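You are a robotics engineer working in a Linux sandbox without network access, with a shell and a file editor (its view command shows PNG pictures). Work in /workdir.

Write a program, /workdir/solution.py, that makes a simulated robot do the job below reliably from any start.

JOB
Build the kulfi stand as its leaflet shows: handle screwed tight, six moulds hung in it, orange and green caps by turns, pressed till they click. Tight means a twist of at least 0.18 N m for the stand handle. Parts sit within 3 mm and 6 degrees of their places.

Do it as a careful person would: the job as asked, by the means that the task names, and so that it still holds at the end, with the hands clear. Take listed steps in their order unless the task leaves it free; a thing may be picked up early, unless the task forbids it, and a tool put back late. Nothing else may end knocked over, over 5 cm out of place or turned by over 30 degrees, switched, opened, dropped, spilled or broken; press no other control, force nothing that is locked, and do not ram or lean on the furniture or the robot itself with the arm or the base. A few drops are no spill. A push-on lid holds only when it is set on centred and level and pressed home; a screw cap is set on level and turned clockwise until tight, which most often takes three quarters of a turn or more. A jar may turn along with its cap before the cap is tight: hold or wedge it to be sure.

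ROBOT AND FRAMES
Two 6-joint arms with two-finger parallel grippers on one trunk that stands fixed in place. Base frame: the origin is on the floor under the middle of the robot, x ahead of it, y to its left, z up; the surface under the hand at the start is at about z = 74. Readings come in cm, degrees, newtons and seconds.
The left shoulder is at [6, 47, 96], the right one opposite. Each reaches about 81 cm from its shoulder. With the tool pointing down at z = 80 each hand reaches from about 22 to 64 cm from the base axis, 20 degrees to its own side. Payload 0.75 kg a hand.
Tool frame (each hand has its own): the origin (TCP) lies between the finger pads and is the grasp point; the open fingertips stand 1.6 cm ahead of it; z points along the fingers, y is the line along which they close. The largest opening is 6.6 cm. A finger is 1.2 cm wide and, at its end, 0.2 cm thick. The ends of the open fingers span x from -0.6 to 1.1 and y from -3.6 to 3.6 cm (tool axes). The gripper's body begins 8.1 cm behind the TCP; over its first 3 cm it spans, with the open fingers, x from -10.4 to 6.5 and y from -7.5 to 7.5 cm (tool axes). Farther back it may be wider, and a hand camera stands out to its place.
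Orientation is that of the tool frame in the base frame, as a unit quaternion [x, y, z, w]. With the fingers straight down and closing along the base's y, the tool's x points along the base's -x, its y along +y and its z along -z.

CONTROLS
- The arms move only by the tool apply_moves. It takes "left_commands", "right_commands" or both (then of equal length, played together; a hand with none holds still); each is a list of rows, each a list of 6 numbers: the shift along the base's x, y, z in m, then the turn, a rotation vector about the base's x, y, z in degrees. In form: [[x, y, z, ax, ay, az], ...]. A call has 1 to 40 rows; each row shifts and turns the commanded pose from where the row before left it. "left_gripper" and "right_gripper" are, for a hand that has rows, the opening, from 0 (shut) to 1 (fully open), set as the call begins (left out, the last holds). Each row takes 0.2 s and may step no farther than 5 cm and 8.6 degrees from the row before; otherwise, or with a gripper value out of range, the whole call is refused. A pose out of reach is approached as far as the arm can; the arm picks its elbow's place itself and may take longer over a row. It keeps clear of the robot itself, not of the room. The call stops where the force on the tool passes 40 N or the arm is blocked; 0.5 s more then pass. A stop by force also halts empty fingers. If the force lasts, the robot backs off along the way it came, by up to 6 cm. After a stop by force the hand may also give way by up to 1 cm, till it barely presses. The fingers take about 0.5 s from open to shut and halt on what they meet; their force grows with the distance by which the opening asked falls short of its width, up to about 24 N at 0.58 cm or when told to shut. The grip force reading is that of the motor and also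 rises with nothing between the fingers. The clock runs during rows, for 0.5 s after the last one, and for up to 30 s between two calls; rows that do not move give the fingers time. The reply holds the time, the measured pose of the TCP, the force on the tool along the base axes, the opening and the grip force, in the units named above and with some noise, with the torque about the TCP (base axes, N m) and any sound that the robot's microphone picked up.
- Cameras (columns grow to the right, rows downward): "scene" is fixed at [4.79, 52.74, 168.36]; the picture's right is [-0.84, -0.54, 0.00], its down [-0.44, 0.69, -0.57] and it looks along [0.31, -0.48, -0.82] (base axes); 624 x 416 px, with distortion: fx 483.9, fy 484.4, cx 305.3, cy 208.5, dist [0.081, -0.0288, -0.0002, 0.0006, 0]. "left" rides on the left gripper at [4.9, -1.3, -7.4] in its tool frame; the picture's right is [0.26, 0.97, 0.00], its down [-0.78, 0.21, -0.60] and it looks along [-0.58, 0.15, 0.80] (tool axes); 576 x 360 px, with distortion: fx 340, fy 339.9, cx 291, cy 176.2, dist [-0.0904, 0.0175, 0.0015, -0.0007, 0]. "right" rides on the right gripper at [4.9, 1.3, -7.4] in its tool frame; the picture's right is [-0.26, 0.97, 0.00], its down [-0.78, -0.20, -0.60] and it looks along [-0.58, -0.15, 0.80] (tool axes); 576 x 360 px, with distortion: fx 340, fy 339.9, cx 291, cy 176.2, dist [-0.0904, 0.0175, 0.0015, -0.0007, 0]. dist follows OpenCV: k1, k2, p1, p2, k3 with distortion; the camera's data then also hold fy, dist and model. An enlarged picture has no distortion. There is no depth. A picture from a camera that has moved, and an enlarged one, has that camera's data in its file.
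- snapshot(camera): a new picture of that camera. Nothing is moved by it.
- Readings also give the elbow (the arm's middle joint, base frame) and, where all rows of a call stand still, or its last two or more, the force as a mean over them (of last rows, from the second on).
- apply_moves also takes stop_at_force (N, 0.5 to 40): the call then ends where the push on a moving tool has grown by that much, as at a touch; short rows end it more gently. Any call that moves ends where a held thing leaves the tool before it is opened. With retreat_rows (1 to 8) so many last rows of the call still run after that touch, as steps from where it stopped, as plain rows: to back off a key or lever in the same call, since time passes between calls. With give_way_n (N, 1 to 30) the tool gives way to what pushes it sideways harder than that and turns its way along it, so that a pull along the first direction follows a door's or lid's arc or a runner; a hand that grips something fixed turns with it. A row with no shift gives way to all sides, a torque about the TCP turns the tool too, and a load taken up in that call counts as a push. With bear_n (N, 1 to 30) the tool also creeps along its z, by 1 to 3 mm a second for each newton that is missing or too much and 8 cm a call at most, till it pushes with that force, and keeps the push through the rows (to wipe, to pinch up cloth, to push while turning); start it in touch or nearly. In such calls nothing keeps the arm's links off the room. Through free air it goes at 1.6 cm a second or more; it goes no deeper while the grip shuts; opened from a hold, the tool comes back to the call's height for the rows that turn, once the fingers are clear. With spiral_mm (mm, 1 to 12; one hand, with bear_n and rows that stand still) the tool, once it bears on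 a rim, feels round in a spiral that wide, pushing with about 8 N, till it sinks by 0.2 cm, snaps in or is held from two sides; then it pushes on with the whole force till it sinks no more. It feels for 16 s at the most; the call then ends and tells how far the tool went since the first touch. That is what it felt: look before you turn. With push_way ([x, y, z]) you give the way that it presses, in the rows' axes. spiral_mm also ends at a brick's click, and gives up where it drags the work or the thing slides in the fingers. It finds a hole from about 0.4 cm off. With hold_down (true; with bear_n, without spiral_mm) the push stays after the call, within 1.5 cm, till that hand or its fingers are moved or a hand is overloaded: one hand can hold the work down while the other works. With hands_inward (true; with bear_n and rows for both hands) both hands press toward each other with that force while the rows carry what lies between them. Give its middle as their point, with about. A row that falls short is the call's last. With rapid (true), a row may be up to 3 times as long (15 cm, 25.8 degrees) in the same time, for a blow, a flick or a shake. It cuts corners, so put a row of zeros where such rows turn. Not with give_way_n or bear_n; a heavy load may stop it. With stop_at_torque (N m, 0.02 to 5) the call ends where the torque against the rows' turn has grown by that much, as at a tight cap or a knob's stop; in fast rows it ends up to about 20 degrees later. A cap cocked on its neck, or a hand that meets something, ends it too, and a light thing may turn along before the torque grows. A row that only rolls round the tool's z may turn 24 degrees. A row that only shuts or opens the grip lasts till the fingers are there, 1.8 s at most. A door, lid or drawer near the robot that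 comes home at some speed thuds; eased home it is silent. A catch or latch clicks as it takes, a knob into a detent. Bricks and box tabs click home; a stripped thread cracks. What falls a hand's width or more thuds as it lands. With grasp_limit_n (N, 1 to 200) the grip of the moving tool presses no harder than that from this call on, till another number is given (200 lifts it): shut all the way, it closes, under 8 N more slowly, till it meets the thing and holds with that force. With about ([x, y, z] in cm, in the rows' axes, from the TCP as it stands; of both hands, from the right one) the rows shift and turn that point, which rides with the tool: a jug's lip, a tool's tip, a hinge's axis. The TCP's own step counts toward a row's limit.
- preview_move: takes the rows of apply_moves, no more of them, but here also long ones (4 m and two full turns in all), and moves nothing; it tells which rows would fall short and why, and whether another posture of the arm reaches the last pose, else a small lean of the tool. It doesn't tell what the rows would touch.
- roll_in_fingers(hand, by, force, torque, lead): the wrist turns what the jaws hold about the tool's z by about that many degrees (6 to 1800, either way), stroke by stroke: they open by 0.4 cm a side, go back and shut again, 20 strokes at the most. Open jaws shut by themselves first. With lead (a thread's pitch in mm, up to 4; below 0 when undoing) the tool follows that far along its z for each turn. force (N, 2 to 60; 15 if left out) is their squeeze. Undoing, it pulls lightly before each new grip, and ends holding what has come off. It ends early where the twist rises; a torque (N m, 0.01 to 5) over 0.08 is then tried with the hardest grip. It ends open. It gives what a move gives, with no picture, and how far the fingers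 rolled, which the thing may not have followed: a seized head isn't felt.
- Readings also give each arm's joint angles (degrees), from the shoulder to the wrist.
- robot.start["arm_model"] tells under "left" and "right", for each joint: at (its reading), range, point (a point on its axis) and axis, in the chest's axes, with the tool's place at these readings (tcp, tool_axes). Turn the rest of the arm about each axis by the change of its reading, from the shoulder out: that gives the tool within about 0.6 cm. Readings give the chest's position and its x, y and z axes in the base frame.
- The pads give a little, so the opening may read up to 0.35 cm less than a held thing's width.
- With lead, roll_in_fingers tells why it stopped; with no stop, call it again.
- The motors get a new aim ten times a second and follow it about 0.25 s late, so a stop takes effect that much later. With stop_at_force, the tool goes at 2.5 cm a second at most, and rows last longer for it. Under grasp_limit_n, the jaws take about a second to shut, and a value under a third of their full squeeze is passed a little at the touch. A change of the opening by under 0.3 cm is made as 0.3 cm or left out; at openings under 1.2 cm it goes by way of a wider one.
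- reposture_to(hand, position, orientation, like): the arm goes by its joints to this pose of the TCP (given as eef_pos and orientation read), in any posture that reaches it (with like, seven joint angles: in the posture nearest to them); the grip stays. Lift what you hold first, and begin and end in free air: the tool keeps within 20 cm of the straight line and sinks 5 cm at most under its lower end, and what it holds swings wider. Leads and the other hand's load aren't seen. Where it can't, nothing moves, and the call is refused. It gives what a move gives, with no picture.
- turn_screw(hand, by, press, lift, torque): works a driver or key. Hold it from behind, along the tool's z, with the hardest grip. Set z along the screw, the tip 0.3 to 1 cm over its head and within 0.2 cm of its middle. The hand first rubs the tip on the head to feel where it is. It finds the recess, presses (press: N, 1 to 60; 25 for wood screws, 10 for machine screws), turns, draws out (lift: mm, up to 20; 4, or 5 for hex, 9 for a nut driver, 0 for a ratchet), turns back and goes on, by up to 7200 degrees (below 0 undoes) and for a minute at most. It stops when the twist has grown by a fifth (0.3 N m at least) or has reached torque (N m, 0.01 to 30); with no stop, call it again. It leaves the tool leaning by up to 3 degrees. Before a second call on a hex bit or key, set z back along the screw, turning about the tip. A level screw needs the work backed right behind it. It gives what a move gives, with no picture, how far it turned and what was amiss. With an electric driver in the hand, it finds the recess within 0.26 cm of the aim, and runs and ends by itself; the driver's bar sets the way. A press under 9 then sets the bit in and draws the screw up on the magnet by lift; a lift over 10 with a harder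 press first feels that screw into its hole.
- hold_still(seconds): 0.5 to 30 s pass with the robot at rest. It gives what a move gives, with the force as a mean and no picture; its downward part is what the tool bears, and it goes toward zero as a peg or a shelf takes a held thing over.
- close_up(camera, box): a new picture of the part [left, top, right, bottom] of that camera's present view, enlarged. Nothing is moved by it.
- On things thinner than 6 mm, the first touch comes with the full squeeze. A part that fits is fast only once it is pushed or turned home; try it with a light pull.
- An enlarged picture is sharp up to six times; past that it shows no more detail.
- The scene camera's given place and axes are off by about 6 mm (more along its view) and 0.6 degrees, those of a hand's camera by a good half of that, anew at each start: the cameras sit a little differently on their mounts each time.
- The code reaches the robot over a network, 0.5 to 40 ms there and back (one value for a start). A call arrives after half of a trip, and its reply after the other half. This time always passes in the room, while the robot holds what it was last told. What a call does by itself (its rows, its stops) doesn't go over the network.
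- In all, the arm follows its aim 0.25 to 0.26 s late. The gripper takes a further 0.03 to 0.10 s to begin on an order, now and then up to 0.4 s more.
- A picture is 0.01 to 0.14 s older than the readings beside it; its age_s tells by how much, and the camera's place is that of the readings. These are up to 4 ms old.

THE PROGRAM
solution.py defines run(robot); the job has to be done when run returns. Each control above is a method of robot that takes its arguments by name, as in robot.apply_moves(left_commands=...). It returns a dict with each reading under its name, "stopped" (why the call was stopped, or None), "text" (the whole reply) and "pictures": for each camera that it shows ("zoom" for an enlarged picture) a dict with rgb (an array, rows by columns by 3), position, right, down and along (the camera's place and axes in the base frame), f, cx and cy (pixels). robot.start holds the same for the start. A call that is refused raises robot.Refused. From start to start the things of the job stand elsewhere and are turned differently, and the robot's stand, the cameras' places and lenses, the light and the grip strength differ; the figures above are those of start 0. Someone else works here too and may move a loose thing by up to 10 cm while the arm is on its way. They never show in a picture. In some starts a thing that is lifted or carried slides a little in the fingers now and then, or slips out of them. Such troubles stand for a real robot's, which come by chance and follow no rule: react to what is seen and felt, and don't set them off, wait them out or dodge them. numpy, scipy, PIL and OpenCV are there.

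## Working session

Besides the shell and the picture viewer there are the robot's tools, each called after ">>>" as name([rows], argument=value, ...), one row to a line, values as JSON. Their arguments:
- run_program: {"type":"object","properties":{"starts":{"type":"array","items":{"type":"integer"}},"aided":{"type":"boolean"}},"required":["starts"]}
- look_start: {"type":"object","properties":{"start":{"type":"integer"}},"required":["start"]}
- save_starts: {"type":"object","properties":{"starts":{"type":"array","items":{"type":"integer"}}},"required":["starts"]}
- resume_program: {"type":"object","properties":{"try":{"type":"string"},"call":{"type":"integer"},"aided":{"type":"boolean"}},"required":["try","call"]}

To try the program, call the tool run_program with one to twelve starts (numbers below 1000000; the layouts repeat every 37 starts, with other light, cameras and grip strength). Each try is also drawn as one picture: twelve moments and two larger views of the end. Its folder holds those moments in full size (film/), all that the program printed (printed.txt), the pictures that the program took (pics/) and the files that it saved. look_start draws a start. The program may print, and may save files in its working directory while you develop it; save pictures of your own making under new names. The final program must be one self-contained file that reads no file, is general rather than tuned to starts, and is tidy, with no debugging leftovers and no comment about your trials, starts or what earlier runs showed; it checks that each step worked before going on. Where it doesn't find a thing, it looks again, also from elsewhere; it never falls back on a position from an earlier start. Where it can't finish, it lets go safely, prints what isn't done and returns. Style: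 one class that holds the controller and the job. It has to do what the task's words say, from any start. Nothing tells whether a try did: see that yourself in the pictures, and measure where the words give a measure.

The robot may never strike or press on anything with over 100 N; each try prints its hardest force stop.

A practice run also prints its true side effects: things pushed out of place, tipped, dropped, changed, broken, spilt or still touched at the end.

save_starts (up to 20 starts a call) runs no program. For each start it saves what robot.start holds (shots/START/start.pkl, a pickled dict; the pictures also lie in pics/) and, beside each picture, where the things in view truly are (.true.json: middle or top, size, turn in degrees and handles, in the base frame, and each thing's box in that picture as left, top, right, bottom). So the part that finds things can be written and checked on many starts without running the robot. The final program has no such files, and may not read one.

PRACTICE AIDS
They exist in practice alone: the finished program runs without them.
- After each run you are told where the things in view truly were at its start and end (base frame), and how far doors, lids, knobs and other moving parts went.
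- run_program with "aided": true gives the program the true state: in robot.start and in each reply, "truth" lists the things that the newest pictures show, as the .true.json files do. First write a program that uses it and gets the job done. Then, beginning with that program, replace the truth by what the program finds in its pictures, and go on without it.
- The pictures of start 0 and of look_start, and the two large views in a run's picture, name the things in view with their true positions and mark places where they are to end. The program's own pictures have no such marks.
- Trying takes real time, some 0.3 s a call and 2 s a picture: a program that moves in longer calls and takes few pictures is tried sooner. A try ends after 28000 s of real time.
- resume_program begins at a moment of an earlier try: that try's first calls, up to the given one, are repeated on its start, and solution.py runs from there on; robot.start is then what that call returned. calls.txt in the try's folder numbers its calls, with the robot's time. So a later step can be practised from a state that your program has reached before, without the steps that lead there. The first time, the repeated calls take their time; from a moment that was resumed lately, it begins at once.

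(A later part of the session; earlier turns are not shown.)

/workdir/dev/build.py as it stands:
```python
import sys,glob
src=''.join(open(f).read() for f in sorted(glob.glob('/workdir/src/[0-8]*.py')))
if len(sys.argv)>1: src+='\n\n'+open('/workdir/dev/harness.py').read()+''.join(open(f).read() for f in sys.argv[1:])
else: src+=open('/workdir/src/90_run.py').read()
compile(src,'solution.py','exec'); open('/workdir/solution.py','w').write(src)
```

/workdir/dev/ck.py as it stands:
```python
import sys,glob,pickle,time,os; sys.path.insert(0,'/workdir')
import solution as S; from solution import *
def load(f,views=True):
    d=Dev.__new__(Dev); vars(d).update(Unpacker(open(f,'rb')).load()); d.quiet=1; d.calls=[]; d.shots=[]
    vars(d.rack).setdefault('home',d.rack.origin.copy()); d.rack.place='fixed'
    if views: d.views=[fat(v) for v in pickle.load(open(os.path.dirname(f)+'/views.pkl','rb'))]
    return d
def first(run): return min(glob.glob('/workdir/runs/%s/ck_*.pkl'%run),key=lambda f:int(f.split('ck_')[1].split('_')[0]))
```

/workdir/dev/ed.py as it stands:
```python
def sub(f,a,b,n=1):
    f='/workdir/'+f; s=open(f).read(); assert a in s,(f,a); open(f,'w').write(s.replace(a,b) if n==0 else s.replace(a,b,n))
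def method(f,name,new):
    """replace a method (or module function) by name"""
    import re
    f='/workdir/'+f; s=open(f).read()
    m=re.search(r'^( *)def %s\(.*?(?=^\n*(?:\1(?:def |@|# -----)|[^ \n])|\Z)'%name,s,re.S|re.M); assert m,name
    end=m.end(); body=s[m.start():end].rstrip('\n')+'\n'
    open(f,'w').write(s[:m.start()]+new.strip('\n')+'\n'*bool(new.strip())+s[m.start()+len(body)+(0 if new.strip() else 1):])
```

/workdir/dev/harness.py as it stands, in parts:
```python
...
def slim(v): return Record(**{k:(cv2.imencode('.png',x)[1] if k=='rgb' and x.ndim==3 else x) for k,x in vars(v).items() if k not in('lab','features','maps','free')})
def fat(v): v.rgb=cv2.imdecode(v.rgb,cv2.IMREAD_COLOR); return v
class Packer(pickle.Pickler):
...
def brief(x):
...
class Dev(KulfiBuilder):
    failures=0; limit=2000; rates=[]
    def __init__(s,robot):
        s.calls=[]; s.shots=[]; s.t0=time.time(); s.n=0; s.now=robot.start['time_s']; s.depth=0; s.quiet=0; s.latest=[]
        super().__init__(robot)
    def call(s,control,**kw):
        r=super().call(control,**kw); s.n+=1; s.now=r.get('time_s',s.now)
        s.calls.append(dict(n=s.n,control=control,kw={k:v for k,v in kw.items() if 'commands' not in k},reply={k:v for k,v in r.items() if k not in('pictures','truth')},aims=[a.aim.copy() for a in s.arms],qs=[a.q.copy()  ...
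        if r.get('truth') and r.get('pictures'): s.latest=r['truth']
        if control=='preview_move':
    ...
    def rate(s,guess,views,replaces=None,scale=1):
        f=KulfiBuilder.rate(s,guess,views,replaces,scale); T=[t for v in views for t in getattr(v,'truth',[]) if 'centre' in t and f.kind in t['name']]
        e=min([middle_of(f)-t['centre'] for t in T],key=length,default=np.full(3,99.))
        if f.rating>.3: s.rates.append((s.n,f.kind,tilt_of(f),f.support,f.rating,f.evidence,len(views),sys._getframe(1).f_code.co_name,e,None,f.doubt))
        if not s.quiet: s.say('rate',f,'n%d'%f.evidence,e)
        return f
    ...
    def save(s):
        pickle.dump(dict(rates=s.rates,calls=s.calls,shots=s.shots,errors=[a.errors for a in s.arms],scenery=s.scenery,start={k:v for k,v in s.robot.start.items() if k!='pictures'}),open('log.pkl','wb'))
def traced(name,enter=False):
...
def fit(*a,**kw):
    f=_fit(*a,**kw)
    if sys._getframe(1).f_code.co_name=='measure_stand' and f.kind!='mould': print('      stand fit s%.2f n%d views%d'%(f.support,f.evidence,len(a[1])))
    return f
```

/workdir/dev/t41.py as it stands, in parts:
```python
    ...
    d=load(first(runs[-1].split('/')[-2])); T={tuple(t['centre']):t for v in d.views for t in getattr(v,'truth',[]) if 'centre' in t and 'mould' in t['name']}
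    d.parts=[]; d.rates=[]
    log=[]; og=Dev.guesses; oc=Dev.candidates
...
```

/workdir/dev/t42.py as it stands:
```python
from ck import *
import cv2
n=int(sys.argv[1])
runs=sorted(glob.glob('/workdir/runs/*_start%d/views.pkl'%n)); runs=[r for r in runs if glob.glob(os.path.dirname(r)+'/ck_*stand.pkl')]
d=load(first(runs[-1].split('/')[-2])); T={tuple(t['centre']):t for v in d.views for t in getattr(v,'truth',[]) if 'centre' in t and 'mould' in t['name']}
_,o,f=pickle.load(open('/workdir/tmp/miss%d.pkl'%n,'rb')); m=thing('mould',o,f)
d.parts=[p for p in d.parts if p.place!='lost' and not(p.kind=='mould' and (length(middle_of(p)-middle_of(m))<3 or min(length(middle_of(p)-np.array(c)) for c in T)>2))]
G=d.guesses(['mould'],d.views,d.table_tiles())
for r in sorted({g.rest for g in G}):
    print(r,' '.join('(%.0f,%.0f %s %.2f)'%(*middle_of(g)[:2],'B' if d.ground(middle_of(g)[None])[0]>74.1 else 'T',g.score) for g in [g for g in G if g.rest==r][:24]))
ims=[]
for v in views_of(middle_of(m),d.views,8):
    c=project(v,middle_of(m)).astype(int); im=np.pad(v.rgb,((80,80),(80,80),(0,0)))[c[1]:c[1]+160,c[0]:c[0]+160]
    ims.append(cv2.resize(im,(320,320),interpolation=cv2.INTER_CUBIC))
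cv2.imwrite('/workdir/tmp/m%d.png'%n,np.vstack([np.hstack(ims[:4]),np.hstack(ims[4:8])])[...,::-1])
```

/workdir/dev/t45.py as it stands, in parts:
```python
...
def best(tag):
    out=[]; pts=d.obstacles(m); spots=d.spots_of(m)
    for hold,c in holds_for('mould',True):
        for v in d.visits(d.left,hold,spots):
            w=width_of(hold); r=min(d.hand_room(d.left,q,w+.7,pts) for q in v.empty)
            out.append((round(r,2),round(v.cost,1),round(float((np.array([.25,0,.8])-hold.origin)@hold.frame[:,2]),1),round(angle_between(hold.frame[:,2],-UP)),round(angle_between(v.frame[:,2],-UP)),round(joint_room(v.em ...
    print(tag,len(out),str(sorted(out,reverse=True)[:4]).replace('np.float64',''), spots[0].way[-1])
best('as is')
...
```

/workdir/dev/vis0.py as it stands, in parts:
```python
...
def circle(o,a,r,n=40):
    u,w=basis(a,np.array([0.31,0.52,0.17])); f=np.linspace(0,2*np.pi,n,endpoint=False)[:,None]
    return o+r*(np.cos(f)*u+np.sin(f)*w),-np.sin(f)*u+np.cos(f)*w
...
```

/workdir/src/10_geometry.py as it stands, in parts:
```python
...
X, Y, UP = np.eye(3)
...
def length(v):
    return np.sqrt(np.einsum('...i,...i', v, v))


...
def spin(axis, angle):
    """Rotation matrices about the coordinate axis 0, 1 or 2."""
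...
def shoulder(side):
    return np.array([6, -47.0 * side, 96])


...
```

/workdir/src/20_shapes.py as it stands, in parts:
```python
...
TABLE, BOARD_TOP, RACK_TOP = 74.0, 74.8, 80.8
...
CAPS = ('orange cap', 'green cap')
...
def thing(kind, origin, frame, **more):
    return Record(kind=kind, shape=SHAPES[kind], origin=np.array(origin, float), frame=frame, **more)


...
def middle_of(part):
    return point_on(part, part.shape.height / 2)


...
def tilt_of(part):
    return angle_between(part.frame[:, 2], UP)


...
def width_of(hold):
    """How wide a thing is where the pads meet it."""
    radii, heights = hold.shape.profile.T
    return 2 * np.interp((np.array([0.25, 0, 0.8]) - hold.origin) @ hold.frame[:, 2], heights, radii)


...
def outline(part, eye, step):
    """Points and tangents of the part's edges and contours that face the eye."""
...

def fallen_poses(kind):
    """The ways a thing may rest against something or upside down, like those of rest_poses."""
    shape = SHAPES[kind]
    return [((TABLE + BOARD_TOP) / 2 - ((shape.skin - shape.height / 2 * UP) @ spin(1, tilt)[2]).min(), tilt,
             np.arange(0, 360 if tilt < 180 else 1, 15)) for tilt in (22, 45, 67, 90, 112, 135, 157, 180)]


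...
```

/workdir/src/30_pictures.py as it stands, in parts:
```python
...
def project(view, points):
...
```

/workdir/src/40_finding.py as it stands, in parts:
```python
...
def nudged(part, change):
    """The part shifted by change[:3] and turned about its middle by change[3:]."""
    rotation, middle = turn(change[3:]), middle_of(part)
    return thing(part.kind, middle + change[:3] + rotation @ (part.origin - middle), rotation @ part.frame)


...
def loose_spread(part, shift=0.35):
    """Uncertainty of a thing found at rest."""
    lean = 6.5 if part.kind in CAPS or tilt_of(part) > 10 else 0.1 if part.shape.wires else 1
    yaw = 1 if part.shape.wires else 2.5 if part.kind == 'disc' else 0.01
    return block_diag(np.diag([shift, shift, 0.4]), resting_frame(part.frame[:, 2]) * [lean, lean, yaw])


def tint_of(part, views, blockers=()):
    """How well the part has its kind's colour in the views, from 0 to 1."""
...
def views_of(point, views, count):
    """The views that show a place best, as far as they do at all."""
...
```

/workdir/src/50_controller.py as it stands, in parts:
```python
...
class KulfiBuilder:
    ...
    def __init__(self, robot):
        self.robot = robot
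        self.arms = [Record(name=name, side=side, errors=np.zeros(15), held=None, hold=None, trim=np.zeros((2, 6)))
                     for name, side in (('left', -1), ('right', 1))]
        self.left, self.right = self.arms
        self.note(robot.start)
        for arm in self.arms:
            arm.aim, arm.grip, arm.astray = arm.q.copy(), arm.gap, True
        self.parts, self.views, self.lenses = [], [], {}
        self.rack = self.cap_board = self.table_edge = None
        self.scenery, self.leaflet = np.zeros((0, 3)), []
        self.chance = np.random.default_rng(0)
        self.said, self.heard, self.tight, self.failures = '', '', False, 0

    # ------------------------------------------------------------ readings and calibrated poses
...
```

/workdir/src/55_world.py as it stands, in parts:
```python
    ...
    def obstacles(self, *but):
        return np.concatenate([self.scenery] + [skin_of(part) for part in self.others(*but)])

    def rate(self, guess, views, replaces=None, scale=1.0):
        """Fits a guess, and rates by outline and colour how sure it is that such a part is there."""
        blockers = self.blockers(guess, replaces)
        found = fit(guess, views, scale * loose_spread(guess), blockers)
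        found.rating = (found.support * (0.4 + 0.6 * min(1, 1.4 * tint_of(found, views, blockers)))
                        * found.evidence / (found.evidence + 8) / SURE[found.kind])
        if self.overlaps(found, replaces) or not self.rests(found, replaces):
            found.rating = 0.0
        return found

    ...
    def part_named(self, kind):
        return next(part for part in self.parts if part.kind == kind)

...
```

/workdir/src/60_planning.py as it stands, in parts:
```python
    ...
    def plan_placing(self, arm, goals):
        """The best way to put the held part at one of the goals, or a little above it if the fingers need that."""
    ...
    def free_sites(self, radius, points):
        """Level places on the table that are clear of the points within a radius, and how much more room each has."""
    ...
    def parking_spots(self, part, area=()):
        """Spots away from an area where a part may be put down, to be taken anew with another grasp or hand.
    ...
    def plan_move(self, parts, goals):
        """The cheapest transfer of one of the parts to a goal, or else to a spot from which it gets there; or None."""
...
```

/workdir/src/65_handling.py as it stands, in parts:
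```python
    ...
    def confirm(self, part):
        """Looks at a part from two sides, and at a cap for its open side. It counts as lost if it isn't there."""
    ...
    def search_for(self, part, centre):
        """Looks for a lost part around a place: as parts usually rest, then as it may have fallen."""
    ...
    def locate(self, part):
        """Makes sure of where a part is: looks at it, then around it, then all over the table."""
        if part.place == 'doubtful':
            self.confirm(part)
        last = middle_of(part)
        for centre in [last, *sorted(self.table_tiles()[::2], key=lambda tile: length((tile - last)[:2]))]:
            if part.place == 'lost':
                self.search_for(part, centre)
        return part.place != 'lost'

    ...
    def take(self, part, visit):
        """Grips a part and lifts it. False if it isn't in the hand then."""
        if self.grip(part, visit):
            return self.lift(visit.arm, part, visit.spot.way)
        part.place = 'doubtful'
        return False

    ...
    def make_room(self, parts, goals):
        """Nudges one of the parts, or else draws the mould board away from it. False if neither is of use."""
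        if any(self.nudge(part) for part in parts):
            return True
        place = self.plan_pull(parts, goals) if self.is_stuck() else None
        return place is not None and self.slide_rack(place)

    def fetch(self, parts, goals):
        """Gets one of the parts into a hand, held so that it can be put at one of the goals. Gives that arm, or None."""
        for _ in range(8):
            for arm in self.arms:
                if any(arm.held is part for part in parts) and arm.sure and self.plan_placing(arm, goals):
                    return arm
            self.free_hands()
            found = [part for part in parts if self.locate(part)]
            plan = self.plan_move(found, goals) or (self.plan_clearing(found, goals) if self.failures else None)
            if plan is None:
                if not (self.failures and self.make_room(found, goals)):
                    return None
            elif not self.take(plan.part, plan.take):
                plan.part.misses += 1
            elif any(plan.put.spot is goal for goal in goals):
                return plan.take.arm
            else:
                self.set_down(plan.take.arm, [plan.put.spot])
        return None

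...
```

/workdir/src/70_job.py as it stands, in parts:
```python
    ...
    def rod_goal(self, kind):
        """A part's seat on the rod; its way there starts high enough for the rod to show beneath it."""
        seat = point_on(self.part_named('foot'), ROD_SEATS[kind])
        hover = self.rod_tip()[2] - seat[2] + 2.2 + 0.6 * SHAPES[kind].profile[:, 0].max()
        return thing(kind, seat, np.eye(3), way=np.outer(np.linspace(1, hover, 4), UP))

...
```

```bash
cd /workdir && W=190 ./q 039 31 905 1000 | grep -v 'rate\|stand fit\|measure_\|lower' | head -24; V=1 N=1000 ./s 1 31 | grep -v 'look_at\|lift\|sight\|release' | tail -42 | cut -c1-190
```

```text
[910 1043s] cap_mould = True
[910 1043s] > cap_mould
[910 1043s] > fetch [green cap[38.59 -11.52 74.67] t8.2] [green cap[33.51 -5.08 84.01] t0.0]
[910 1043s] plan_move = None
[910 1043s] fetch = None
[910 1043s] cap_mould = False
[913 1050s] resync right
[919 1056s] > cap_mould
[919 1056s] > fetch [green cap[38.59 -11.52 74.67] t8.2] [green cap[33.62 -5.04 83.99] t0.0]
[919 1056s] plan_move = None
[919 1056s] plan_clearing = None
[919 1056s] > nudge green cap[38.59 -11.52 74.67] t8.2
[919 1056s] plan_nudge green cap[38.59 -11.52 74.67] t8.2 = visit(right lean-5 tilt5 az-120 c5.82 o1.6)
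[934 1087s] nudge = True
[953 1113s] candidates = [green cap[33.52 -5.13 82.86] t17.7 s0.31 r0.22 d0.04, green cap[40.11 -2.5 82.95] t8.7 s0.29 r0.00 d0.06]
[953 1113s] candidates = [green cap[44.2 -6.91 74.8] t1.5 s0.85 r1.46 d0.04, green cap[31.63 -3.9 74.96] t12.5 s0.36 r0.23 d0.17 ..15]
[959 1123s] plan_move = plan(1.14 visit(right lean-10 tilt10 az-39 c0.32 o6.4) -> visit(right lean-10 tilt10 az-90 c0.70 o5.9))
[959 1123s] > take green cap[44.16 -6.99 74.94] t0.2 visit(right lean-10 tilt10 az-39 c0.32 o6.4)
[973 1141s] grip = True
[979 1147s] bring = visit(right lean-10 tilt10 az-60 c1.39 o5.9)
[996 1170s] sinks_over = True
[996 1170s] slip_over = True
86   plan_clearing = None
86   > nudge green cap[ 47.59 -11.47  74.67] t8.2
86    plan_nudge green cap[ 47.59 -11.47  74.67] t8.2 = None
86   nudge = False
86   plan_move = None
86   plan_pull [green cap[ 47.59 -11.47  74.67] t8.2] [green cap[30.46 -4.58 84.17] t0.0] = None
86  fetch = None
86 cap_mould = False
86 > cap_mould
86  > fetch [green cap[ 47.59 -11.47  74.67] t8.2] [green cap[30.46 -4.58 84.17] t0.0]
89   plan_move = None
91   plan_clearing = None
91   > nudge green cap[ 47.59 -11.47  74.67] t8.2
91    plan_nudge green cap[ 47.59 -11.47  74.67] t8.2 = None
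91   nudge = False
91   plan_move = None
91   plan_pull [green cap[ 47.59 -11.47  74.67] t8.2] [green cap[30.46 -4.58 84.17] t0.0] = None
91  fetch = None
91 cap_mould = False
91 > cap_mould
91  > fetch [green cap[ 47.59 -11.47  74.67] t8.2] [green cap[30.46 -4.58 84.17] t0.0]
94   plan_move = None
97   plan_clearing = None
97   > nudge green cap[ 47.59 -11.47  74.67] t8.2
97    plan_nudge green cap[ 47.59 -11.47  74.67] t8.2 = None
97   nudge = False
97   plan_move = None
97   plan_pull [green cap[ 47.59 -11.47  74.67] t8.2] [green cap[30.46 -4.58 84.17] t0.0] = None
97  fetch = None
97 cap_mould = False
97 > cap_mould
97  > fetch [green cap[ 47.59 -11.47  74.67] t8.2] [green cap[30.46 -4.58 84.17] t0.0]
100   plan_move = None
103   plan_clearing = None
103   > nudge green cap[ 47.59 -11.47  74.67] t8.2
103    plan_nudge green cap[ 47.59 -11.47  74.67] t8.2 = None
103   nudge = False
103   plan_move = None
103   plan_pull [green cap[ 47.59 -11.47  74.67] t8.2] [green cap[30.46 -4.58 84.17] t0.0] = None
103  fetch = None
103 cap_mould = False
31 FAIL [33.  1.] [53, 55] 103s fL sL dR hL hR mL mL mL mL mL mL mL gR oR3 oR gR NR NR NR
```

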